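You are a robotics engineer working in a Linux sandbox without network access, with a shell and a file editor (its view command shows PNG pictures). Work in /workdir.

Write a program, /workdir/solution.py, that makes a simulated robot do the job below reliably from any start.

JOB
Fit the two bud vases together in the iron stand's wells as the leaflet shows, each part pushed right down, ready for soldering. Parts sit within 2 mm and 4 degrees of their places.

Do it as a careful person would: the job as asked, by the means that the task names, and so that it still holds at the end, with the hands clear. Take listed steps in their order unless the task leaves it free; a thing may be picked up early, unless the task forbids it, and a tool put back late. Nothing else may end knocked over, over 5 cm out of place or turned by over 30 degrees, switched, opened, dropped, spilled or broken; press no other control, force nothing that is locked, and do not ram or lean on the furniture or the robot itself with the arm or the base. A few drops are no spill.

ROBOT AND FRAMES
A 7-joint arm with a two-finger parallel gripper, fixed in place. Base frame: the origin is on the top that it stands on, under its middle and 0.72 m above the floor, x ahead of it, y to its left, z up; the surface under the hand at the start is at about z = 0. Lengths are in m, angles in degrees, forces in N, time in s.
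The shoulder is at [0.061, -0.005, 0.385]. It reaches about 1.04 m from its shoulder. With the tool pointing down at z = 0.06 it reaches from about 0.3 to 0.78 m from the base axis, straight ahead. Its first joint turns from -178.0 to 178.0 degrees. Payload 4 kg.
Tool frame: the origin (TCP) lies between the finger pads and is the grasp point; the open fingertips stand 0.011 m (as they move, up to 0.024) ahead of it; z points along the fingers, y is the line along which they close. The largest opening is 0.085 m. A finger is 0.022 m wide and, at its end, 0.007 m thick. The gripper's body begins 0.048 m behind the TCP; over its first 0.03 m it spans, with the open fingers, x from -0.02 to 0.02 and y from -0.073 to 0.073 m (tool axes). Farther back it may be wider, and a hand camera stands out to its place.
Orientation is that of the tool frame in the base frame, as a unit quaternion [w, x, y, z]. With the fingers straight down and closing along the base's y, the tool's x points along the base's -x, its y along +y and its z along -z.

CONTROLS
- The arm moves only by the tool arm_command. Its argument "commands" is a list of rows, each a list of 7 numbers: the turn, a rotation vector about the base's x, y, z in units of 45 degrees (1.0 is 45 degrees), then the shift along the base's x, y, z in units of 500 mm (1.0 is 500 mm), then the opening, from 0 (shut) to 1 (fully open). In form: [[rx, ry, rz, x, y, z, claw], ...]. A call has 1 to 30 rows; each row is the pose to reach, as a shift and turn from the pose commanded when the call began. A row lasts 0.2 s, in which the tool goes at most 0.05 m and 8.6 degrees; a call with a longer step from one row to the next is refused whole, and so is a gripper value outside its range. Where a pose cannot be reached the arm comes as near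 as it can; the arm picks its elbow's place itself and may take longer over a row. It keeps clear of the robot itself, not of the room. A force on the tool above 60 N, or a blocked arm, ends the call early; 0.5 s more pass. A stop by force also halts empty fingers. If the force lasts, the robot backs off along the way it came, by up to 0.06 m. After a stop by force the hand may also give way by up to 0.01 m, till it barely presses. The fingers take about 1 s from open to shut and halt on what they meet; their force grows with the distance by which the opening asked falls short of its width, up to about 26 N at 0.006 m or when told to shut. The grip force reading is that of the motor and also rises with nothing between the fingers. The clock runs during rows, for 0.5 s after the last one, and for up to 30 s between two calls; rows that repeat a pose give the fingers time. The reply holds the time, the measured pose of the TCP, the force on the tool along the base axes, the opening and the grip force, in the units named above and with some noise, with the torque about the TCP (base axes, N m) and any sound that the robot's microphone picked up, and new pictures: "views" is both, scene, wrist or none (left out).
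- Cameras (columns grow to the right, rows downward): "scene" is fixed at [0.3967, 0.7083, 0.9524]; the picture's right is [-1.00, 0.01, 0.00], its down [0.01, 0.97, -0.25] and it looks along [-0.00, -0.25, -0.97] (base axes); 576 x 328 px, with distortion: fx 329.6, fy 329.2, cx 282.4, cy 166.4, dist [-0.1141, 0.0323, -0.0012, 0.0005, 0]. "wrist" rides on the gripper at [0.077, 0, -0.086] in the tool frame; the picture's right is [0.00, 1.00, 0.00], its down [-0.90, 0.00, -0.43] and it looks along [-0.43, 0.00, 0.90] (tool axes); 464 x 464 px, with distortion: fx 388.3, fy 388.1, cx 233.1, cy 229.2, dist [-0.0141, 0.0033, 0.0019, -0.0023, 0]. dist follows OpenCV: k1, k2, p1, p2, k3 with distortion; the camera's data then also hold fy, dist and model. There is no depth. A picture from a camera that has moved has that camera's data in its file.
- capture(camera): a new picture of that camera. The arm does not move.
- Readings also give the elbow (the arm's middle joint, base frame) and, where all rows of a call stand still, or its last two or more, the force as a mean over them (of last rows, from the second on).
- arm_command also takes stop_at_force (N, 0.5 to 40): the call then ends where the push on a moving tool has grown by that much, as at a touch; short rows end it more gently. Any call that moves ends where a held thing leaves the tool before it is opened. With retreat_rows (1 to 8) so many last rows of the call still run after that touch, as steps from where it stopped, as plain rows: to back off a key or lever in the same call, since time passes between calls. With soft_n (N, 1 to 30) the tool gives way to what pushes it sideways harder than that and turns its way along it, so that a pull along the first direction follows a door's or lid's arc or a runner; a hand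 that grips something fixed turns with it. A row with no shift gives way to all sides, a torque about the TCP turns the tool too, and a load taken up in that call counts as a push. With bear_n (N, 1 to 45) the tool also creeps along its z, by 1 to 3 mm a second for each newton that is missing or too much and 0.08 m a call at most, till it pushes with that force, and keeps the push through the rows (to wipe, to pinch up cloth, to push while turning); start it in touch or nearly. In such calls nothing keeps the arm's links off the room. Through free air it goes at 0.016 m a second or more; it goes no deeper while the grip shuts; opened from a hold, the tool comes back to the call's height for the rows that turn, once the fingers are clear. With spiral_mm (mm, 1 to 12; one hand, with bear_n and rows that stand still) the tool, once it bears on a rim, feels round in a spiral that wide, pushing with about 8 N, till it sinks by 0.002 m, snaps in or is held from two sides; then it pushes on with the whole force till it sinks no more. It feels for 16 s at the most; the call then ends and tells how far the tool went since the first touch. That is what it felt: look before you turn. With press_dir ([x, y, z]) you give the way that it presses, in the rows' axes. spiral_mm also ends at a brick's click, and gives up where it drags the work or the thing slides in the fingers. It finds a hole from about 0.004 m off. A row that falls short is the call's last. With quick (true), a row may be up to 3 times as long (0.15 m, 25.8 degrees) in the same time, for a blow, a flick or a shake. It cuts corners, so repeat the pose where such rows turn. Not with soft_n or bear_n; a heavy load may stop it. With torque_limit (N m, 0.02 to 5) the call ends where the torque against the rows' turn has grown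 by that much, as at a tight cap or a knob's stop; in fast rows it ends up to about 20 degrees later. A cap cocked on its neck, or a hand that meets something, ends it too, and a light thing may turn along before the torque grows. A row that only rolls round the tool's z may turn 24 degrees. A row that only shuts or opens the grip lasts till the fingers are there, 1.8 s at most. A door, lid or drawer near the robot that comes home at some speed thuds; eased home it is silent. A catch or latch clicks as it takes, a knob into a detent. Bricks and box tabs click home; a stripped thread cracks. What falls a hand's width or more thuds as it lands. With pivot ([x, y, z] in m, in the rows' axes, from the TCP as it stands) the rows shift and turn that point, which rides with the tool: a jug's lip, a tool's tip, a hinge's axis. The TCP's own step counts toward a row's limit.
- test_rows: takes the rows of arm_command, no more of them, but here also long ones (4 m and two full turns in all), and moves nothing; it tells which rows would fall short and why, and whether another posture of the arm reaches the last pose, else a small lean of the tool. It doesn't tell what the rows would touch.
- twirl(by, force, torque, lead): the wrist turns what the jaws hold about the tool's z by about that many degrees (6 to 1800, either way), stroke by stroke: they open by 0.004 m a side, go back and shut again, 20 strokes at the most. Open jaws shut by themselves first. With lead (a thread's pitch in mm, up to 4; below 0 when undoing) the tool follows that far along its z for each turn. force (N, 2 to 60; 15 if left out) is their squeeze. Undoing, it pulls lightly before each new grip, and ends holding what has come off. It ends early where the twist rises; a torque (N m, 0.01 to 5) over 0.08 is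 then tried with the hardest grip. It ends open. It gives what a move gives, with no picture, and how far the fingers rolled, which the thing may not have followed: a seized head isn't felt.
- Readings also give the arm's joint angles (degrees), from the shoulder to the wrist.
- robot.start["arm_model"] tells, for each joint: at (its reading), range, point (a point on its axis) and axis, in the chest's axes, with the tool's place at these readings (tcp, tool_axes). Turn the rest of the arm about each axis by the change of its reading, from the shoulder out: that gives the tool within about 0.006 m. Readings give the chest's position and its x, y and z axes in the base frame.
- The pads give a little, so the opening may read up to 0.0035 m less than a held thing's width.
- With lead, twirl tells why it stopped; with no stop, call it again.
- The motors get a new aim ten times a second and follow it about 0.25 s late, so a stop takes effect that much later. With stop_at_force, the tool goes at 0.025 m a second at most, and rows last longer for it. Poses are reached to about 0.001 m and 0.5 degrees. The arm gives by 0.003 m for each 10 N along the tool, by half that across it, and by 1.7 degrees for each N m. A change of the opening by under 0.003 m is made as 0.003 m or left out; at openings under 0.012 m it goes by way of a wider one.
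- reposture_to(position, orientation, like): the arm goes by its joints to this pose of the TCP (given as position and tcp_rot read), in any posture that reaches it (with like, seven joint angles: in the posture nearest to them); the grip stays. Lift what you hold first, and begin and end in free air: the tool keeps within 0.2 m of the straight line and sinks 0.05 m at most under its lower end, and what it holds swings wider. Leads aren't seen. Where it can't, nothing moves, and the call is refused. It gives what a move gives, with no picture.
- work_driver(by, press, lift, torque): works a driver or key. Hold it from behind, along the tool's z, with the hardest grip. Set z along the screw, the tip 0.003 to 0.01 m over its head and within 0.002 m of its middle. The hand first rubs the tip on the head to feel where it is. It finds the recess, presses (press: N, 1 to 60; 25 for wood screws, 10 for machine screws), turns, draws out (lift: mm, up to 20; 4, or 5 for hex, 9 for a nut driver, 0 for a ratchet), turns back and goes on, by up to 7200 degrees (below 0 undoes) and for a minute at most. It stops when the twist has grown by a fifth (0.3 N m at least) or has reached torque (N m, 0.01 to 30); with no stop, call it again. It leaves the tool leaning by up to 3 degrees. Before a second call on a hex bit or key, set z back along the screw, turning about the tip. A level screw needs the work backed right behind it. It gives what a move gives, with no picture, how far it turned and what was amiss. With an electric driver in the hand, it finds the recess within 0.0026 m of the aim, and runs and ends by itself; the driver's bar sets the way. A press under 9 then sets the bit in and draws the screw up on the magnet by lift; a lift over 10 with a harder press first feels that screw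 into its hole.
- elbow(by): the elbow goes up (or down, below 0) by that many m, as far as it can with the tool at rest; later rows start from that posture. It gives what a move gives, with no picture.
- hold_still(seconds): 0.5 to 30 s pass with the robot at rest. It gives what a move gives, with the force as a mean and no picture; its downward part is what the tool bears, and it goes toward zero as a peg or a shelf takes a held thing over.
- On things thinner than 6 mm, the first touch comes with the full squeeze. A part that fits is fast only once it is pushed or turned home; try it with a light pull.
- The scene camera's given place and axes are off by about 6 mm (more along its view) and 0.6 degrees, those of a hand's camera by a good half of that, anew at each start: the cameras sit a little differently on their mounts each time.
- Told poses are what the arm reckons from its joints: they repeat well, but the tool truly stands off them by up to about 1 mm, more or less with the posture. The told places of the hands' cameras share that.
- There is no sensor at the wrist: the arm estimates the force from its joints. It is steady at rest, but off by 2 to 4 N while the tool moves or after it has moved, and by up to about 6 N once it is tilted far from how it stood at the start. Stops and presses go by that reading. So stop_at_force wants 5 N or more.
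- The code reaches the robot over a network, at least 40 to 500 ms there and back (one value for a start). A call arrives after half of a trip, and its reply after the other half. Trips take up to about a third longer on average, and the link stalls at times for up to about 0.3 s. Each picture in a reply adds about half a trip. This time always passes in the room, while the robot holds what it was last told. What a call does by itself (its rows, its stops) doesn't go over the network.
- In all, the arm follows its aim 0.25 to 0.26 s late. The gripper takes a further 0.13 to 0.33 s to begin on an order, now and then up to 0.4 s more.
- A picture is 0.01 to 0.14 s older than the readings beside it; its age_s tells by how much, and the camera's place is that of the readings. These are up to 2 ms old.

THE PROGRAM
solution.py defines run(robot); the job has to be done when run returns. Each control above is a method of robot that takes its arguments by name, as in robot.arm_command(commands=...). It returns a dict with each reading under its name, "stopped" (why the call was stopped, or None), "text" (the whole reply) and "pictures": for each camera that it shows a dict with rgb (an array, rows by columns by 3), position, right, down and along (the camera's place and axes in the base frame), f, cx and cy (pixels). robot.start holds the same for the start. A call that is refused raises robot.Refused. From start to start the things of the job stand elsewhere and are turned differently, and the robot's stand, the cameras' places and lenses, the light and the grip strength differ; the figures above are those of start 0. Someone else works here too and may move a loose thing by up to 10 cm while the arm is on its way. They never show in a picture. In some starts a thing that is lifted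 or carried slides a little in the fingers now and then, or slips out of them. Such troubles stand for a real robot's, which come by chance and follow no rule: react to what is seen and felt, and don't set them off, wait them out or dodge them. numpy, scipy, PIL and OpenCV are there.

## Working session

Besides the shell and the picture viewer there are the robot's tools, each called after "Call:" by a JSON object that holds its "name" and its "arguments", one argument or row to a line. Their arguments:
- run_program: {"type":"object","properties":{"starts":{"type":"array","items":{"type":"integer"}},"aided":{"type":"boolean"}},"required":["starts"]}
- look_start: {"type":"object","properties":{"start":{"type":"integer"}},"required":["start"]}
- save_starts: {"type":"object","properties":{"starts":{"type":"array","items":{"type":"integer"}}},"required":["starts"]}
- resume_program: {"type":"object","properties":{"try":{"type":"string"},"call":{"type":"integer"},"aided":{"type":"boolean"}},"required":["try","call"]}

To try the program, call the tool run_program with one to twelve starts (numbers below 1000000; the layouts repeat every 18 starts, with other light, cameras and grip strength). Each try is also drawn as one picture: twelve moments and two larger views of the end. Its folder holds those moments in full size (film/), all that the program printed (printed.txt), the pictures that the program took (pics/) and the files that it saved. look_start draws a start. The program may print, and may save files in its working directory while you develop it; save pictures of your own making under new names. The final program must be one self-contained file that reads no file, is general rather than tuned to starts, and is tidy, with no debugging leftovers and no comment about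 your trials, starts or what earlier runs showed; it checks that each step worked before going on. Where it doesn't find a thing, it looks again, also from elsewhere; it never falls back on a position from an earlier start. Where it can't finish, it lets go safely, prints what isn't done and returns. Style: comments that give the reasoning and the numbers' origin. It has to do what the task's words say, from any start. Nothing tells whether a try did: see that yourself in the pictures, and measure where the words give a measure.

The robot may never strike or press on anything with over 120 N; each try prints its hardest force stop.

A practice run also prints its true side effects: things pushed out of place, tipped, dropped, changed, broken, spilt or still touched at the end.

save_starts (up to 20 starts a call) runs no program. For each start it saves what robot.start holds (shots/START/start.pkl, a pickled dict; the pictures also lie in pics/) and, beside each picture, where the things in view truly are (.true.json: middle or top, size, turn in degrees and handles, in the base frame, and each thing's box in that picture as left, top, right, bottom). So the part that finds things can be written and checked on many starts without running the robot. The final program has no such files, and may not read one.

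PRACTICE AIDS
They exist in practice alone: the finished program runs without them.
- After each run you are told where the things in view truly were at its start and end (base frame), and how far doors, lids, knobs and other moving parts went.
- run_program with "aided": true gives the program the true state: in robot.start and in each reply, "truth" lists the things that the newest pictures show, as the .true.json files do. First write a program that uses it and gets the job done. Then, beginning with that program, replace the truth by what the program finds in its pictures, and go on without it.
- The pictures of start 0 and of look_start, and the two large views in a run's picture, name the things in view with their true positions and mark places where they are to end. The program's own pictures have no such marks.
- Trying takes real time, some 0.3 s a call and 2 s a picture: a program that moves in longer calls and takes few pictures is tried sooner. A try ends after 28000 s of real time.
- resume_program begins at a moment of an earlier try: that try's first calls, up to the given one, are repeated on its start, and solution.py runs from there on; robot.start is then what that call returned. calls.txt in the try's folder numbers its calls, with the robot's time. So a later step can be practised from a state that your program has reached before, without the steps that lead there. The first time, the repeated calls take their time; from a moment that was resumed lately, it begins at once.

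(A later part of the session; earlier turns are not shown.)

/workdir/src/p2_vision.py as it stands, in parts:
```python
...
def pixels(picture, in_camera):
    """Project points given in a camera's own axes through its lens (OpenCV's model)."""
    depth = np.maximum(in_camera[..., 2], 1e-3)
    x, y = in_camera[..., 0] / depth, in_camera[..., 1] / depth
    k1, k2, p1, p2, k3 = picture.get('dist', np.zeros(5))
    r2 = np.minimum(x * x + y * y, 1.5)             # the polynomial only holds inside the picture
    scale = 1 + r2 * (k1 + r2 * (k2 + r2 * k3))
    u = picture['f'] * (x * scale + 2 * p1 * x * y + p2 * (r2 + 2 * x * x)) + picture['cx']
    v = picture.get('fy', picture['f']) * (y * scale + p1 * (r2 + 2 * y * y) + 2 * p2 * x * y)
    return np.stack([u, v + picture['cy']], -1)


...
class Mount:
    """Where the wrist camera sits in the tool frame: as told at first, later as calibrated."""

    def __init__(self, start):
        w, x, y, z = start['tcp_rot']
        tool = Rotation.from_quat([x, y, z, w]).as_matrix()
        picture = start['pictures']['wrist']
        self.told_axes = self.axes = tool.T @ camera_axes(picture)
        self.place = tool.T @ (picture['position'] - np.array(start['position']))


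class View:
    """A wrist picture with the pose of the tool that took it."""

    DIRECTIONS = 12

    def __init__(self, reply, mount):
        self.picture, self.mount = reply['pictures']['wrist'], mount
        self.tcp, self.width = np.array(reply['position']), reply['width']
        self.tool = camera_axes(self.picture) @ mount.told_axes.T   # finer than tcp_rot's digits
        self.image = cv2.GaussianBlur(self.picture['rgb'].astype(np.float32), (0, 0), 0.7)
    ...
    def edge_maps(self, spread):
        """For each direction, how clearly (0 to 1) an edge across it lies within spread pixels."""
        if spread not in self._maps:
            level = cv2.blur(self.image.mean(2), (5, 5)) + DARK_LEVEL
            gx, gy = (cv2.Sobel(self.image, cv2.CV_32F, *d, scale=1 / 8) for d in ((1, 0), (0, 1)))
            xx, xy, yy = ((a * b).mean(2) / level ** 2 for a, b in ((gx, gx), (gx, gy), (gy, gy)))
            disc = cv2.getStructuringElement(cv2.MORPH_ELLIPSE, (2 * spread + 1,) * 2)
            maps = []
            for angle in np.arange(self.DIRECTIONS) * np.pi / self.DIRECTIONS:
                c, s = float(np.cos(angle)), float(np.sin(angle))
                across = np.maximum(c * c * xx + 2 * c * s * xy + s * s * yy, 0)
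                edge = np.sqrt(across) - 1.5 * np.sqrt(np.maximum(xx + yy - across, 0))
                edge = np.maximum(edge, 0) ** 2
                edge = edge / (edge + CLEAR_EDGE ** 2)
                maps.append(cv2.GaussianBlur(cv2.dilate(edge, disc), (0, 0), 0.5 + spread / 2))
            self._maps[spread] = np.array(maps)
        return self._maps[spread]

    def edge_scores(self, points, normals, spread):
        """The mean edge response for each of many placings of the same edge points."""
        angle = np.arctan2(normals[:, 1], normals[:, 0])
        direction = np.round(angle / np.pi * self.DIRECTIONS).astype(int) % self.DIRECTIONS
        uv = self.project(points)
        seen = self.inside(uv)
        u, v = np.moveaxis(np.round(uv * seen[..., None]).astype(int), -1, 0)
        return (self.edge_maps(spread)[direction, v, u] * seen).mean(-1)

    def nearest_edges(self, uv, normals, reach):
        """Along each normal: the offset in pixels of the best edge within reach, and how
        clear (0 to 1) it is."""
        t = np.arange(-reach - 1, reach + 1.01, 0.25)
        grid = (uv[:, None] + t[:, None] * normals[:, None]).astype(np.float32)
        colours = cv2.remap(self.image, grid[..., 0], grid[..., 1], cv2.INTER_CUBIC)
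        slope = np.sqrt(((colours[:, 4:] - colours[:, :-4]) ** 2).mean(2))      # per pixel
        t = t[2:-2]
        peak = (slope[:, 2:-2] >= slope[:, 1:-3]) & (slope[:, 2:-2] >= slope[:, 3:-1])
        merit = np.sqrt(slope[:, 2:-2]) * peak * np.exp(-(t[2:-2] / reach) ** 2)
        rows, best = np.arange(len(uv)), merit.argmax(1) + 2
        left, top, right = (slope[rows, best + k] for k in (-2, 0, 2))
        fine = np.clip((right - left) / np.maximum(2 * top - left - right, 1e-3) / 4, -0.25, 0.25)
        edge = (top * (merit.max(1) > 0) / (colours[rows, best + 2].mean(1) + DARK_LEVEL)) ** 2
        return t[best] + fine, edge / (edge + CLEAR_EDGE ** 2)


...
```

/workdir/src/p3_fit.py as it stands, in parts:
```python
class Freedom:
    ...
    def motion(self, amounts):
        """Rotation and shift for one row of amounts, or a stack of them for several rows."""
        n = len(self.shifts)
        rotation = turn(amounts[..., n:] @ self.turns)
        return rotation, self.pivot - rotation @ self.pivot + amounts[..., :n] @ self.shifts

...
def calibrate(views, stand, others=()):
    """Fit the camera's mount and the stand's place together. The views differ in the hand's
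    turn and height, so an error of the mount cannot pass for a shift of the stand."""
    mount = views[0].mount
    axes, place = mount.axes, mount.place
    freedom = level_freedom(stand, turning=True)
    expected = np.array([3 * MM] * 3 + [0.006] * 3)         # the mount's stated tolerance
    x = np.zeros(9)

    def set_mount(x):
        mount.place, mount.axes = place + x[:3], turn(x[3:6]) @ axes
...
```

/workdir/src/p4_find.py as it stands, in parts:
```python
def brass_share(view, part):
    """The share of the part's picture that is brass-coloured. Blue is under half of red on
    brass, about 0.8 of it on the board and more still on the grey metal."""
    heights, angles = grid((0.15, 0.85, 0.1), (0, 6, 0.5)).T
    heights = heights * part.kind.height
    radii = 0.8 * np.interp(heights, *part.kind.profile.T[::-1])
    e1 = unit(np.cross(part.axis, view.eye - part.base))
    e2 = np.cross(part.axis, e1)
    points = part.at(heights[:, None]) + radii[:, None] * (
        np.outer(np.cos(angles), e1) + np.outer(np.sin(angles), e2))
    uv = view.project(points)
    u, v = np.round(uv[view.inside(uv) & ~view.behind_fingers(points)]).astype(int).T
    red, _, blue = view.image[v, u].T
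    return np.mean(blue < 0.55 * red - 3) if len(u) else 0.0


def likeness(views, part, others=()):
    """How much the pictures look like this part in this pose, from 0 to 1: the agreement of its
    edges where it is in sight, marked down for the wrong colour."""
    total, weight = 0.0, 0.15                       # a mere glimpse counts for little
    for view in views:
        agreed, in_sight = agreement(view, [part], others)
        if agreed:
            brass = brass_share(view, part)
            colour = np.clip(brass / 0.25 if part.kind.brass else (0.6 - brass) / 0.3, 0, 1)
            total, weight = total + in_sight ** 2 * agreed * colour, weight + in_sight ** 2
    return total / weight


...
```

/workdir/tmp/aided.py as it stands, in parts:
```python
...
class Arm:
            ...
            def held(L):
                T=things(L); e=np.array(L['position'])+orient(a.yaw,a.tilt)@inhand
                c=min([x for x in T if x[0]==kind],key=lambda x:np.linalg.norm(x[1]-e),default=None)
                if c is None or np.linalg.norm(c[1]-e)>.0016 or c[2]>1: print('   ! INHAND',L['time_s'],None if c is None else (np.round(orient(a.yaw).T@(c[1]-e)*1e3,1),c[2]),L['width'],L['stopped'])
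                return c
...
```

View /workdir/tmp/m.png

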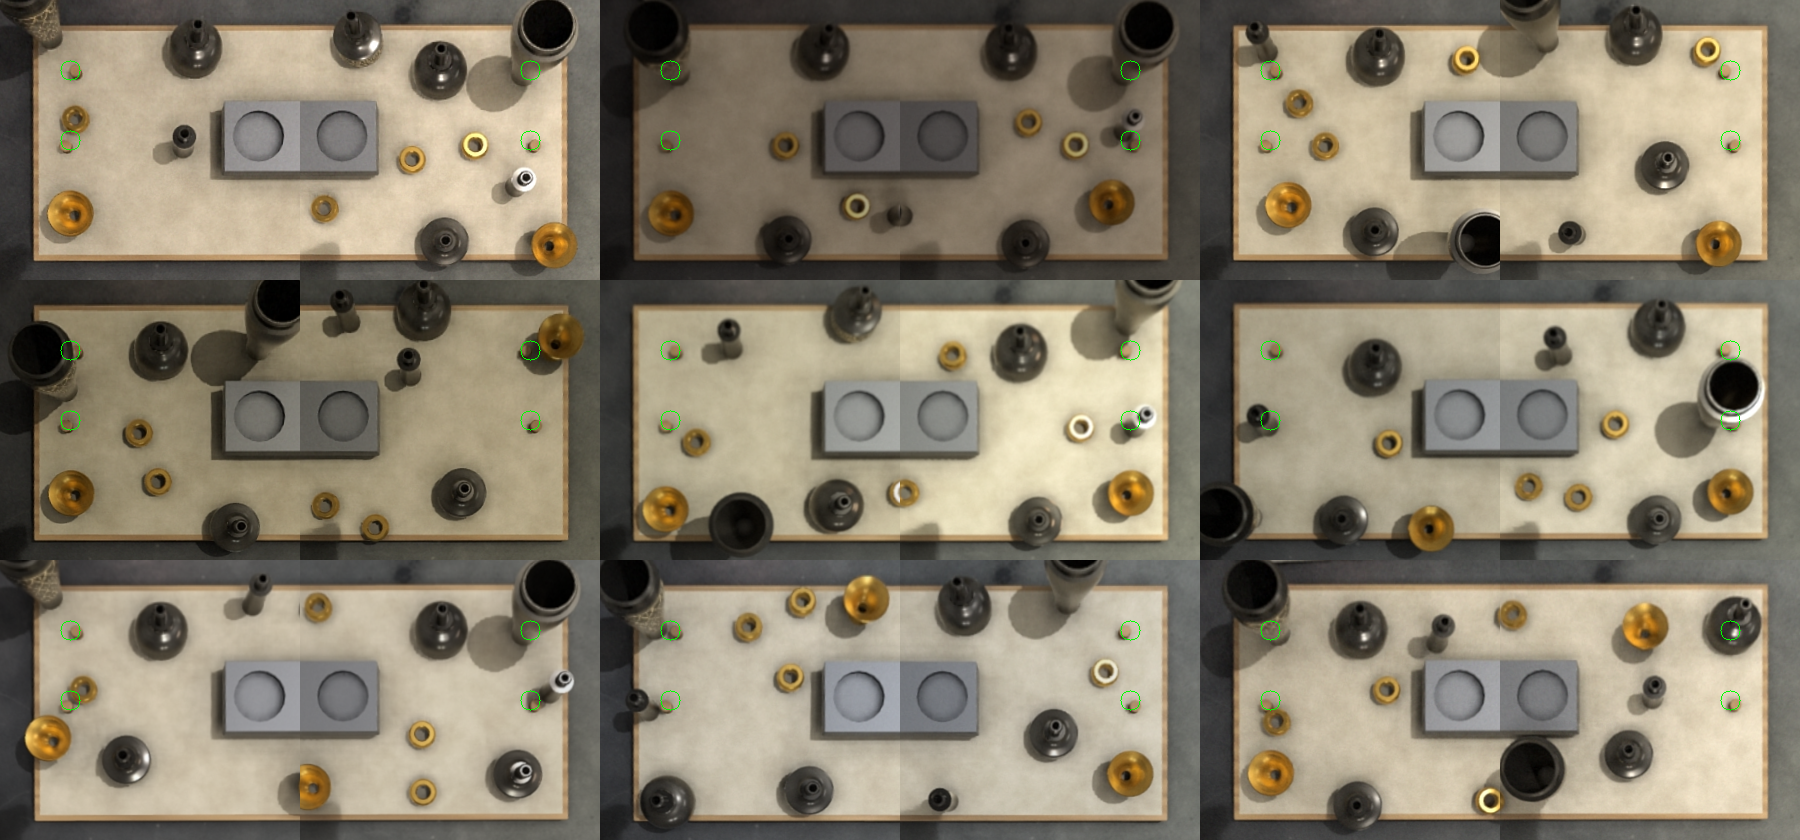

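```bash
cd /workdir && mkdir -p old && cp -r src old/src1 && cat > src/p1_model.py <<'EOF'
"""Fit two bud vases together in the wells of the iron stand.

Every part is turned, so its profile tells which edges it shows in any pose. All the seeing works
one way: draw those edges, and move the pose until they lie on the edges in the wrist picture. That
finds the parts, follows them in the fingers and checks them once they are placed. The force on the
tool tells whether a part has gone right down.

Lengths are in metres and angles in degrees, unless they are marked otherwise.
"""
from collections import Counter
from dataclasses import dataclass, replace

import cv2
import numpy as np
from scipy.optimize import least_squares
from scipy.spatial.transform import Rotation

MM = 1e-3
UP = np.array([0.0, 0.0, 1.0])

# ---------------------------------------------------------------- the things of the job
# Their sizes are measured from close pictures. Only their places are left to be found.

BOARD_TOP = 0.012
BOARD_HALF = np.array([0.27, 0.12])
PEGS = ((0.233, 0.004), (0.226, -0.070))    # at each end of the board: along it, away from the robot
PEG_RADIUS, PEG_TOP = 0.006, 0.020
STAND_TOP = 0.034                           # the stand is in the board's middle, in line with it
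STAND_HALF = np.array([0.078, 0.034])
WELL_OFFSET, WELL_RADIUS, WELL_DEPTH = 0.045, 0.0246, 0.006
SIDES = (-1, 1)                             # the two wells


@dataclass(frozen=True, eq=False)
class Kind:
    name: str
    profile: np.ndarray     # corners of the outline, (radius, height), from the bottom up
    bores: np.ndarray       # radii of the holes in the bottom and top faces
    ledge: float            # height of the face that the next part rests on
    grip: float             # height at which the pads hold it
    overlap: float          # how far the fingertips go past that
    leans: tuple            # how far its axis leans when it has fallen over (the profile's hull)
    brass: bool

    @property
    def height(self):
        return self.profile[-1, 1]

    def radius(self, height):
        return np.interp(height, self.profile[:, 1], self.profile[:, 0])

    @property
    def width(self):
        return 2 * self.radius(self.grip)


def kind_in_mm(name, profile, bores, ledge, grip, overlap, leans, brass=False):
    sizes = (np.array(size) * MM for size in (profile, bores, ledge, grip, overlap))
    return Kind(name, *sizes, leans, brass)


FOOT = kind_in_mm(
    'foot', [(23, 0), (24, 1), (24, 14.7), (20.5, 18), (14, 21.5), (10.1, 24), (10.1, 27.7),
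             (6.4, 27.7), (6.4, 45.4), (5, 47)],
    bores=(0, 3.8), ledge=27.7, grip=39, overlap=8.5, leans=(120,))
BEAD = kind_in_mm(
    'bead', [(11.6, 0), (13.4, 2.1), (13.9, 5), (13.4, 7.9), (11.6, 10)],
    bores=(7.9, 7.9), ledge=10, grip=5, overlap=3, leans=(90,), brass=True)
BELLY = kind_in_mm(
    'belly', [(13.2, 0), (13.4, 10), (17.4, 28), (22.9, 48), (26.6, 64), (27.1, 78), (23.1, 78),
              (23.1, 83.3), (21.5, 85)],
    bores=(7.9, 20.5), ledge=78, grip=71, overlap=13, leans=(78, 180))
SHOULDER = kind_in_mm(
    'shoulder', [(27.2, 0), (26.8, 7.3), (25.4, 14.2), (18, 21), (10.6, 26), (10.6, 29), (6.4, 29),
                 (6.4, 46.4), (5, 48)],
    bores=(24.5, 3.8), ledge=29, grip=40, overlap=8, leans=(120,))
NECK = kind_in_mm(
    'neck', [(11, 0), (9.5, 9), (9.3, 18), (9.5, 27), (11, 36), (6.4, 36), (6.4, 43.4), (5, 45)],
    bores=(7.9, 3.8), ledge=36, grip=35, overlap=20, leans=(90,))
MOUTH = kind_in_mm(
    'mouth', [(12, 0), (12, 11), (14, 18), (22.1, 26.7), (21.3, 28)],
    bores=(7.9, 0), ledge=28, grip=26.7, overlap=11, leans=(69, 180), brass=True)

# The leaflet's order. Each of its steps is done in both wells before the next one.
STEPS = (FOOT, BEAD, BELLY, SHOULDER, BEAD, NECK, MOUTH)
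EOF
cat > src/p2_geometry.py <<'EOF'


# ---------------------------------------------------------------- geometry

def unit(v):
    return v / np.linalg.norm(v, axis=-1, keepdims=True)


def turn(rotvec):
    return Rotation.from_rotvec(rotvec).as_matrix()


def heading(degrees):
    return np.array([np.cos(np.radians(degrees)), np.sin(np.radians(degrees)), 0.0])


def bearing(v):
    return np.degrees(np.arctan2(v[1], v[0]))


def nearest_turn(degrees, to):
    """The same angle, give or take whole turns, that is nearest to another."""
    return to + (degrees - to + 180) % 360 - 180


def grid(*axes):
    """All combinations of evenly spaced values; each axis is (low, high, step)."""
    values = [np.linspace(low, high, round((high - low) / step) + 1) for low, high, step in axes]
    return np.stack(np.meshgrid(*values, indexing='ij'), -1).reshape(-1, len(axes))


def fingertip(width):
    """How far the fingertips stand ahead of the TCP. The fingers swing on 57 mm links, which
    gives the stated 11 mm when open and 24 mm when nearly shut."""
    return 0.024 - 0.057 * (1 - np.sqrt(1 - ((width / 2 - 0.006) / 0.057) ** 2))


def finger_boxes(width):
    """Pad, finger and linkage on the tool's +y side, each as (low corner, high corner)."""
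    tip, inner = fingertip(width), width / 2
    return [((-0.0115, inner, tip - 0.038), (0.0115, inner + 0.009, tip)),
            ((-0.015, inner + 0.005, tip - 0.045), (0.015, inner + 0.022, tip - 0.015)),
            ((-0.020, inner + 0.002, -0.048), (0.020, min(0.073, inner + 0.045), tip - 0.042))]


# The +y halves of the gripper's body, the wrist, and the camera with its bracket.
BODY_BOXES = [((-0.021, 0, -0.100), (0.021, 0.073, -0.048)),
              ((-0.038, 0, -0.145), (0.038, 0.045, -0.078)),
              ((-0.046, 0, -0.340), (0.046, 0.046, -0.145)),
              ((0.000, 0, -0.190), (0.085, 0.050, -0.130)),
              ((0.030, 0, -0.135), (0.110, 0.025, -0.066))]


def hand_points(width):
    """Points all over the outside of the hand, in the tool frame."""
    points = []
    for low, high in finger_boxes(width) + BODY_BOXES:
        box = grid(*((a, b, min(b - a, 0.012)) for a, b in zip(low, high)))
        points.append(box[(np.isclose(box, low) | np.isclose(box, high)).any(1)])
    points = np.vstack(points)
    return np.vstack([points, points * [1, -1, 1]])


@dataclass(frozen=True, eq=False)
class Part:
    """A turned part: the middle of its bottom face and the direction from there to its top."""
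    kind: Kind
    base: np.ndarray
    axis: np.ndarray

    @property
    def middle(self):
        return self.at(self.kind.height / 2)

    @property
    def lean(self):
        return np.degrees(np.arccos(np.clip(self.axis[2], -1, 1)))

    @property
    def lying(self):
        return 30 < self.lean < 150

    def at(self, height):
        return self.base + np.multiply.outer(height, self.axis)

    def moved(self, rotation, shift):
        return Part(self.kind, rotation @ self.base + shift, rotation @ self.axis)

    def slices(self):
        """Its cross-sections, as rows of x, y, radius, and lowest and highest z."""
        heights = np.union1d(self.kind.profile[:, 1] - 1e-6, np.arange(0, self.kind.height, 6 * MM))
        radii, (x, y, z) = self.kind.radius(heights), self.at(heights).T
        rise = radii * np.sin(np.radians(self.lean))
        return np.c_[x, y, radii, z - rise, z + rise]

    @property
    def bottom(self):
        return self.slices()[:, 3].min()

    @property
    def top(self):
        return self.slices()[:, 4].max()

    def depth(self, points):
        """How deep the points lie in the part, taken as solid; negative outside."""
        z = (points - self.base) @ self.axis
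        r = np.sqrt(np.maximum(((points - self.base) ** 2).sum(-1) - z * z, 0))
        return np.minimum(self.kind.radius(z) - r, np.minimum(z, self.kind.height - z))

    def runs_into(self, thing):
        """Whether its axis runs through another thing, so that both can't be there."""
        return thing.depth(self.at(np.linspace(0.1, 0.9, 9) * self.kind.height)).max() > -3 * MM

    def edges(self, eye, spacing):
        """Points and tangents of the lines that show from the eye: the outline, the sharp
        creases and the bores in the end faces. Nothing is hidden yet."""
        h = (eye - self.base) @ self.axis
        out = eye - self.base - h * self.axis + 1e-9
        rho, e1 = np.linalg.norm(out), unit(out)
        frame = np.array([e1, np.cross(self.axis, e1), self.axis])
        corners = np.vstack([[0, 0], self.kind.profile, [0, self.kind.height]])
        runs = np.diff(corners, axis=0)
        normals = unit(runs)[:, ::-1] * [1, -1]
        rows = []                                   # radius, height, angle, tangent (r, angle, z)

        def ring(r, z, keep):
            a = np.linspace(0, 2 * np.pi, int(2 * np.pi * r / spacing) + 4, endpoint=False)
            rows.extend((r, z, angle, 0, 1, 0) for angle in a[keep(a)])

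        def facing(i, r, z, angle):
            return normals[i, 0] * (rho * np.cos(angle) - r) + normals[i, 1] * (h - z) > 0

        for i in range(1, len(runs)):
            r, z = corners[i]
            if normals[i - 1, 0] * normals[i, 1] > normals[i - 1, 1] * normals[i, 0]:   # convex
                sharp = normals[i - 1] @ normals[i] < 0.77                      # over 40 degrees
                join = np.logical_or if sharp else np.logical_xor
                ring(r, z, lambda a: join(facing(i - 1, r, z, a), facing(i, r, z, a)))
            if normals[i, 0] > 0.01:                # the two lines where the sight grazes a cone
                cos = (r - normals[i, 1] / normals[i, 0] * (h - z)) / rho
                count = round(np.linalg.norm(runs[i]) / spacing) if abs(cos) < 1 else 0
                rows.extend((*(corners[i] + (k + 0.5) / count * runs[i]), side * np.arccos(cos),
                             runs[i, 0], 0, runs[i, 1]) for k in range(count) for side in SIDES)
        if h < 0 and self.kind.bores[0]:
            ring(self.kind.bores[0], 0, np.isfinite)
        if h > self.kind.height and self.kind.bores[1]:
            ring(self.kind.bores[1], self.kind.height, np.isfinite)
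        r, z, a, dr, da, dz = np.array(rows).T
        c, s = np.cos(a), np.sin(a)
        return (self.base + np.c_[r * c, r * s, z] @ frame,
                unit(np.c_[dr * c - da * s, dr * s + da * c, dz]) @ frame)


def resting(kind, leans):
    """The kind's poses on a level surface, over the origin; lying ones every 15 degrees round."""
    parts = []
    for lean in leans:
        sin, cos = np.sin(np.radians(lean)), np.cos(np.radians(lean))
        for direction in range(0, 360, 15 if lean % 180 else 360):
            part = Part(kind, np.zeros(3), sin * heading(direction) + cos * UP)
            parts.append(replace(part, base=-np.append(part.middle[:2], part.bottom)))
    return parts


@dataclass(frozen=True, eq=False)
class Stand:
    """The iron stand: the middle of its top face and the direction through its wells."""
    middle: np.ndarray
    axis: np.ndarray

    @property
    def frame(self):
        return np.array([self.axis, np.cross(UP, self.axis), UP])

    def well(self, side):
        return self.middle + side * WELL_OFFSET * self.axis

    def moved(self, rotation, shift):
        return Stand(rotation @ self.middle + shift, rotation @ self.axis)

    def depth(self, points):
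        """How deep the points lie in the stand, taken as solid; negative outside."""
        local = (points - self.middle) @ self.frame.T
        return np.minimum((STAND_HALF - abs(local[..., :2])).min(-1), -local[..., 2])

    def edges(self, eye, spacing):
        """The rims of the top face and of the wells, which show from anywhere above."""
        a = np.arange(0, 2 * np.pi, spacing / WELL_RADIUS)
        points, tangents = [], []
        for side in SIDES:
            points.append(WELL_RADIUS * np.c_[np.cos(a), np.sin(a)] + [side * WELL_OFFSET, 0])
            tangents.append(np.c_[-np.sin(a), np.cos(a)])
            for along, across in (np.eye(2), np.eye(2)[::-1]):
                t = np.arange(spacing - STAND_HALF @ along, STAND_HALF @ along, spacing)
                points.append(np.outer(t, along) + side * STAND_HALF * across)
                tangents.append(np.tile(along, (len(t), 1)))
        level = self.frame[:2]
        return self.middle + np.vstack(points) @ level, np.vstack(tangents) @ level
EOF
cat > src/p3_vision.py <<'EOF'


# ---------------------------------------------------------------- pictures

DARK_LEVEL = 25     # grey levels added before taking contrasts, so that grain in the dark is no edge
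CLEAR_EDGE = 0.04   # contrast per pixel that counts as half an edge; grain gives about 0.01
DIRECTIONS = 12     # of edges, in half a turn


def pixels(picture, in_camera):
    """Project points given in a camera's own axes through its lens (OpenCV's model)."""
    depth = np.maximum(in_camera[..., 2], 1e-3)
    x, y = in_camera[..., 0] / depth, in_camera[..., 1] / depth
    k1, k2, p1, p2, k3 = picture.get('dist', np.zeros(5))
    r2 = np.minimum(x * x + y * y, 1.5)             # the polynomial only holds inside the picture
    scale = 1 + r2 * (k1 + r2 * (k2 + r2 * k3))
    u = picture['f'] * (x * scale + 2 * p1 * x * y + p2 * (r2 + 2 * x * x))
    v = picture.get('fy', picture['f']) * (y * scale + p1 * (r2 + 2 * y * y) + 2 * p2 * x * y)
    return np.stack([u + picture['cx'], v + picture['cy']], -1)


def camera_axes(picture):
    u, _, vt = np.linalg.svd(np.stack([picture['right'], picture['down'], picture['along']], 1))
    return u @ vt


def tool_axes(reply):
    return Rotation.from_quat(np.roll(reply['tcp_rot'], -1)).as_matrix()


class Mount:
    """Where the wrist camera sits in the tool frame: as told at first, later as calibrated."""

    def __init__(self, reply):
        picture, tool = reply['pictures']['wrist'], tool_axes(reply)
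        self.axes = self.told_axes = tool.T @ camera_axes(picture)
        self.place = self.told_place = tool.T @ (picture['position'] - np.array(reply['position']))


class View:
    """A wrist picture with the pose of the tool that took it."""

    def __init__(self, reply, mount):
        self.picture, self.mount = reply['pictures']['wrist'], mount
        self.tcp, self.width = np.array(reply['position']), reply['width']
        self.tool = camera_axes(self.picture) @ mount.told_axes.T   # finer than tcp_rot's digits
        self.image = cv2.GaussianBlur(self.picture['rgb'].astype(np.float32), (0, 0), 0.7)
        self._maps = {}

    @property
    def eye(self):
        return self.tcp + self.tool @ self.mount.place

    def project(self, points):
        return pixels(self.picture, (points - self.eye) @ (self.tool @ self.mount.axes))

    def inside(self, uv, margin=3):
        return ((uv >= margin) & (uv < np.array(self.image.shape[1::-1]) - 1 - margin)).all(-1)

    def shows(self, points):
        """Whether each point is in the picture, with no finger in the line of sight."""
        seen = self.inside(self.project(points))
        for mirror in ([1, 1, 1], [1, -1, 1]):
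            eye = self.mount.place * mirror
            rays = (points - self.tcp) @ self.tool * mirror - eye + 1e-12
            for box in finger_boxes(self.width):
                t = (np.array(box)[:, None] - eye) / rays
                enter, leave = t.min(0).max(1), t.max(0).min(1)
                seen &= (enter > leave) | (enter > 1) | (leave < 0)
        return seen

    def outline(self, thing, others=(), step=3):
        """The thing's visible edge points, about step pixels apart, their normals in the picture,
        and the share of its edges that neither the fingers nor the other parts hide."""
        eye = self.eye
        points, tangents = thing.edges(
            eye, step * np.linalg.norm(thing.middle - eye) / self.picture['f'])
        rays = unit(eye - points)
        near = np.geomspace(MM, 0.09, 24)[:, None]
        front = thing.depth(points[:, None] + near * rays[:, None]).max(1) < 0.15 * MM
        points, tangents, rays = points[front], tangents[front], rays[front]
        keep = self.shows(points)
        for other in others:
            to_other = ((other.middle - points) * rays).sum(1)[:, None]
            passing = np.linalg.norm(points + to_other * rays - other.middle, axis=1)
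            if passing.min() < 0.05:                # no part reaches farther from its middle
                along = np.maximum(to_other + np.linspace(-0.05, 0.05, 34), MM)
                keep &= other.depth(points[:, None] + along[..., None] * rays[:, None]).max(1) < 0
        points, tangents = points[keep], tangents[keep]
        along = unit(self.project(points + 1e-4 * tangents) - self.project(points) + 1e-9)
        return points, along[:, ::-1] * [1, -1], keep.mean()

    def edge_maps(self, spread):
        """For each direction, how clearly (0 to 1) an edge across it lies within spread pixels."""
        if spread not in self._maps:
            level = cv2.blur(self.image.mean(2), (5, 5)) + DARK_LEVEL
            gx, gy = (cv2.Sobel(self.image, cv2.CV_32F, *d, scale=1 / 8) for d in ((1, 0), (0, 1)))
            xx, xy, yy = ((a * b).mean(2) / level ** 2 for a, b in ((gx, gx), (gx, gy), (gy, gy)))
            disc = cv2.getStructuringElement(cv2.MORPH_ELLIPSE, (2 * spread + 1,) * 2)
            maps = []
            for angle in np.arange(DIRECTIONS) * np.pi / DIRECTIONS:
                c, s = float(np.cos(angle)), float(np.sin(angle))
                across = np.maximum(c * c * xx + 2 * c * s * xy + s * s * yy, 0)
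                edge = np.sqrt(across) - 1.5 * np.sqrt(np.maximum(xx + yy - across, 0))
                edge = np.maximum(edge, 0) ** 2
                edge = edge / (edge + CLEAR_EDGE ** 2)
                maps.append(cv2.GaussianBlur(cv2.dilate(edge, disc), (0, 0), 0.5 + spread / 2))
            self._maps[spread] = np.array(maps)
        return self._maps[spread]

    def edge_scores(self, points, normals, spread):
        """The mean edge response for each of many placings of the same edge points."""
        angle = np.arctan2(normals[:, 1], normals[:, 0])
        direction = np.round(angle / np.pi * DIRECTIONS).astype(int) % DIRECTIONS
        uv = self.project(points)
        seen = self.inside(uv)
        u, v = np.moveaxis(np.round(uv * seen[..., None]).astype(int), -1, 0)
        return (self.edge_maps(spread)[direction, v, u] * seen).mean(-1)

    def nearest_edges(self, points, normals, reach):
        """Along each normal: the offset in pixels of the best edge within reach, and how
        clear (0 to 1) it is."""
        t = np.arange(-reach - 1, reach + 1.01, 0.25)
        uv = (self.project(points)[:, None] + t[:, None] * normals[:, None]).astype(np.float32)
        colours = cv2.remap(self.image, uv[..., 0], uv[..., 1], cv2.INTER_CUBIC,
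                            borderMode=cv2.BORDER_REPLICATE)
        slope = np.sqrt(((colours[:, 4:] - colours[:, :-4]) ** 2).mean(2))      # per pixel
        t = t[2:-2]
        peak = (slope[:, 2:-2] >= slope[:, 1:-3]) & (slope[:, 2:-2] >= slope[:, 3:-1])
        merit = np.sqrt(slope[:, 2:-2]) * peak * np.exp(-(t[2:-2] / reach) ** 2)
        rows, best = np.arange(len(uv)), merit.argmax(1) + 2
        left, top, right = (slope[rows, best + k] for k in (-2, 0, 2))
        fine = np.clip((right - left) / np.maximum(2 * top - left - right, 1e-3) / 4, -0.25, 0.25)
        edge = (top * (merit.max(1) > 0) / (colours[rows, best + 2].mean(1) + DARK_LEVEL)) ** 2
        return t[best] + fine, edge / (edge + CLEAR_EDGE ** 2)

    def agreement(self, thing, others=()):
        """The share of the thing's visible outline that has an edge within a pixel, and the
        share of its outline that is visible."""
        points, normals, in_sight = self.outline(thing, others)
        if len(points) < 10:
            return 0.0, 0.0
        offsets, clear = self.nearest_edges(points, normals, 1.5)
        return (clear * np.exp(-offsets ** 4)).mean(), in_sight

    def brass_share(self, part):
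        """The share of the part's picture that is brass-coloured. Blue is under half of red on
        brass, about 0.8 of it on the board, and more still on the grey metal."""
        heights, angles = grid((0.15, 0.85, 0.1), (0, 6, 0.5)).T
        heights = heights * part.kind.height
        e1 = unit(np.cross(part.axis, self.eye - part.base))
        out = np.outer(np.cos(angles), e1) + np.outer(np.sin(angles), np.cross(part.axis, e1))
        points = part.at(heights) + 0.8 * part.kind.radius(heights)[:, None] * out
        u, v = np.round(self.project(points[self.shows(points)])).astype(int).T
        red, _, blue = self.image[v, u].T
        return np.mean(blue < 0.6 * red - 5) if len(u) else 0.0
EOF
cat > src/p4_fit.py <<'EOF'


# ---------------------------------------------------------------- matching things to pictures

# Likeness of a thing to its pictures: about 0.6 in its true pose and 0.2 where it is not.
PLAUSIBLE, CONVINCING = 0.33, 0.48
TILE = 0.04         # an outline worked out for the middle of such a square serves for all of it


class Freedom:
    """The ways in which a thing may be moved to match a picture: shifts along some directions and
    turns (in radians) about some axes through a pivot, each with how far it is expected to go."""

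    def __init__(self, pivot, shifts, turns=()):
        self.pivot = pivot
        self.shifts, self.turns = (np.reshape([v for v, _ in ways], (-1, 3))
                                   for ways in (shifts, turns))
        self.spreads = np.array([spread for _, spread in (*shifts, *turns)])

    def motion(self, amounts):
        """Rotation and shift for one row of amounts, or a stack of them for several rows."""
        n = len(self.shifts)
        rotation = turn(amounts[..., n:] @ self.turns)
        return rotation, self.pivot - rotation @ self.pivot + amounts[..., :n] @ self.shifts

    def velocities(self, points):
        return [*self.shifts, *(np.cross(axis, points - self.pivot) for axis in self.turns)]


def sliding(thing):
    """The freedom of a thing on a level surface."""
    return Freedom(thing.middle, [(heading(0), 0.01), (heading(90), 0.01)], [(UP, 0.3)])


def scan(view, thing, freedom, amounts, spread, others=()):
    """How well the thing's outline meets edges after each of the given motions."""
    points, normals, _ = view.outline(thing, others, step=2 + spread)
    if len(points) < 10:
        return np.zeros(len(amounts))
    rotation, shift = freedom.motion(amounts)
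    return view.edge_scores(points @ rotation.transpose(0, 2, 1) + shift[:, None], normals, spread)


def refine(views, thing, freedom, others=(), reaches=(2, 2, 1.5, 1.5)):
    """Pull the thing's outline onto the nearest edges by robust least squares, seeking them
    ever fewer pixels away."""
    amounts, prior = np.zeros(len(freedom.spreads)), np.diag(freedom.spreads ** -2)
    for reach in reaches:
        moved = thing.moved(*freedom.motion(amounts))
        rows = [np.zeros((0, len(amounts) + 2))]
        for view in views:
            points, normals, _ = view.outline(moved, others)
            if len(points):
                uv = view.project(points)
                slopes = [((view.project(points + 1e-4 * v) - uv) * normals).sum(1) / 1e-4
                          for v in freedom.velocities(points)]
                rows.append(np.column_stack([*slopes, *view.nearest_edges(points, normals, reach)]))
        rows, step = np.vstack(rows), 0 * amounts
        slopes, offsets, clear = rows[:, :-2], rows[:, -2], rows[:, -1]
        for _ in range(5):
            weighted = slopes.T * clear / (1 + ((offsets - slopes @ step) / (reach / 3)) ** 2)
            step = np.linalg.solve(weighted @ slopes + prior, weighted @ offsets - prior @ amounts)
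        amounts = amounts + step
    return thing.moved(*freedom.motion(amounts))


def likeness(views, part, others=()):
    """How much the pictures look like this part in this pose, from 0 to 1: the agreement of its
    edges, marked down for the wrong colour. A glint can whiten most of a brass part."""
    total, weight = 0.0, 0.05                       # so that a mere glimpse counts for little
    for view in views:
        agreed, in_sight = view.agreement(part, others)
        if agreed:
            brass = view.brass_share(part)
            colour = np.clip(brass / 0.1 if part.kind.brass else (0.6 - brass) / 0.3, 0, 1)
            total, weight = total + in_sight ** 2 * agreed * colour, weight + in_sight ** 2
    return total / weight


def locate(views, part, others=(), span=8 * MM):
    """Find a resting part near where it is thought to be: the best of a grid of shifts, refined.
    A lying part may also have rolled round, or have one end up on something."""
    freedom = sliding(part)
    amounts = grid((-span, span, MM), (-span, span, MM), (-0.2 * part.lying, 0.2 * part.lying, 0.1))
    scores = sum(scan(view, part, freedom, amounts, 1, others) for view in views)
    part = part.moved(*freedom.motion(amounts[scores.argmax()]))
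    if part.lying:
        freedom = Freedom(part.middle, [(heading(0), 0.01), (heading(90), 0.01), (UP, 0.5 * MM)],
                          [(UP, 0.3), (unit(np.cross(UP, part.axis)), 0.02)])
    return refine(views, part, freedom, others)


def search(views, templates, places, others, count):
    """Try each template (a part resting over the origin) all over the tiles at the given places.
    Returns so many of the best distinct matches, each located in all the views."""
    shifts = grid(*[(-TILE / 2, TILE / 2, 2.5 * MM)] * 2, (0, 0, 1))
    hits = []
    for view in views:
        for place in places[view.shows(places)]:
            for template in templates:
                part = replace(template, base=template.base + place)
                scores = scan(view, part, sliding(part), shifts, 2)
                hits.append((scores.max(), replace(part, base=part.base + shifts[scores.argmax()])))
    best = []
    for _, part in sorted(hits, key=lambda hit: -hit[0]):
        if len(best) < count and not any(alike(part, other) for other in best):
            best.append(part)
    return [locate(views, part, others) for part in best]


def alike(a, b):
    """Whether two matches are one and the same part in one pose."""
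    return a.kind is b.kind and np.linalg.norm(a.base - b.base) < 6 * MM and a.axis @ b.axis > 0.9


def follow_in_hand(view, part):
    """Where a held part truly is, given where it was held. The pads leave it free to slide,
    mostly downward, and to swing about the line between them. A shadow can pass for an edge, so
    a jump has to fit clearly better than staying put."""
    closing = view.tool[:, 1]
    level = unit(np.cross(closing, UP))

    def freedom(part):
        return Freedom(part.at(part.kind.grip),
                       [(level, 1.5 * MM), (-UP, 5 * MM), (closing, 0.5 * MM)],
                       [(closing, 0.05), (level, 0.03)])

    slides = grid((-4 * MM, 4 * MM, MM), (-3 * MM, 22 * MM, MM), (0, 0, 1), (0, 0, 1),
                  (-0.1, 0.1, 0.05))
    jumps = []
    for swing in np.arange(-0.7, 0.71, 0.05):
        swung = part.moved(*freedom(part).motion(np.array([0, 0, 0, swing, 0])))
        scores = scan(view, swung, freedom(swung), slides, 1)
        jumps.append((scores.max(), swung.moved(*freedom(swung).motion(slides[scores.argmax()]))))
    jumped = max(jumps, key=lambda jump: jump[0])[1]
    stayed, jumped = (refine([view], guess, freedom(guess)) for guess in (part, jumped))
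    needed = max(likeness([view], stayed) + 0.04, PLAUSIBLE)
    return jumped if likeness([view], jumped) > needed else stayed


def find_board(picture, ruled_out):
    """The board's rough middle and direction, from the scene picture. It is the cream oblong with
    a bluish one, the stand, in its middle. Red over blue tells them apart, also in shadow."""
    cell = 0.006
    points = grid((-0.6, 1.2, cell), (-1.2, 1.2, cell), (BOARD_TOP, BOARD_TOP, 1)).reshape(301, -1, 3)
    uv = pixels(picture, (points - picture['position']) @ camera_axes(picture)).astype(np.float32)
    red, _, blue = cv2.split(cv2.blur(picture['rgb'].astype(np.float32), (3, 3)) + DARK_LEVEL)
    warmth = np.log(red / blue)
    warmth = np.clip(warmth - np.median(warmth), -0.15, 0.15)   # brass is no warmer than the board
    plan = cv2.remap(warmth, uv[..., 0], uv[..., 1], cv2.INTER_LINEAR)
    allowed = abs(np.linalg.norm(points, axis=-1) - 0.55) < 0.25    # the arm's reach
    for place in ruled_out:
        allowed &= np.linalg.norm(points - place, axis=-1) > 0.1
    offsets = grid(*[(-0.33, 0.33, cell)] * 2).reshape(111, 111, 2)
    boards = []
    for angle in range(0, 180, 5):
        local = abs(offsets @ np.c_[heading(angle), heading(angle + 90)][:2])
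        score = allowed.astype(float)
        for half, sign in ((BOARD_HALF, 1), (STAND_HALF, -1)):
            within = (local < half).all(-1)
            around = (local < half + 0.03).all(-1) & ~within
            contrast = cv2.filter2D(plan, -1, within / within.sum() - around / around.sum())
            score *= np.maximum(sign * contrast, 0)
        boards.append((score.max(), points.reshape(-1, 3)[score.argmax()], heading(angle)))
    return max(boards, key=lambda board: board[0])[1:]


def find_stand(view, guess, span, others=()):
    """The stand as one picture shows it, within span of a guess."""
    step = np.linalg.norm(view.eye - guess.middle) / 100            # about 4 pixels
    amounts = grid((-span, span, step), (-span, span, step), (-0.2, 0.2, 0.04))
    scores = scan(view, guess, sliding(guess), amounts, 3, others)
    stand = guess.moved(*sliding(guess).motion(amounts[scores.argmax()]))
    return refine([view], stand, sliding(stand), others, (4, 3, 2))


def calibrate(views, stand):
    """Fit the camera's mount and the stand's place together. The views differ in the hand's
    turn and height, so an error of the mount cannot pass for a shift of the stand."""
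    mount, freedom = views[0].mount, sliding(stand)
    expected = np.array([3 * MM] * 3 + [0.006] * 3)         # the mount's stated tolerance

    def assume(x):
        mount.place, mount.axes = mount.told_place + x[:3], turn(x[3:6]) @ mount.told_axes
        return stand.moved(*freedom.motion(x[6:]))

    def misfit(x):
        now = assume(x)
        return np.concatenate([x[:6] / expected] + [
            clear * ((view.project(now.middle + local @ now.frame) * normals).sum(1) - seen)
            for view, local, normals, seen, clear in matches])

    x = np.zeros(9)
    stands = [find_stand(view, assume(x), 0.02) for view in views]  # the views disagree at first
    for reach in (6, 5, 4, 3, 2, 1.5, 1.5):
        matches = []
        for view, there in zip(views, stands):
            points, normals, _ = view.outline(there)
            if len(points):
                offsets, clear = view.nearest_edges(points, normals, reach)
                matches.append((view, (points - there.middle) @ there.frame.T, normals,
                                (view.project(points) * normals).sum(1) + offsets, clear))
        x = least_squares(misfit, x, loss='cauchy', f_scale=reach / 4, x_scale=MM).x
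        stands = [assume(x)] * len(views)
    return stands[0]
EOF
rm src/p2_vision.py src/p3_fit.py src/p4_find.py; ls src
```

```text
p1_model.py
p2_geometry.py
p3_vision.py
p4_fit.py
```

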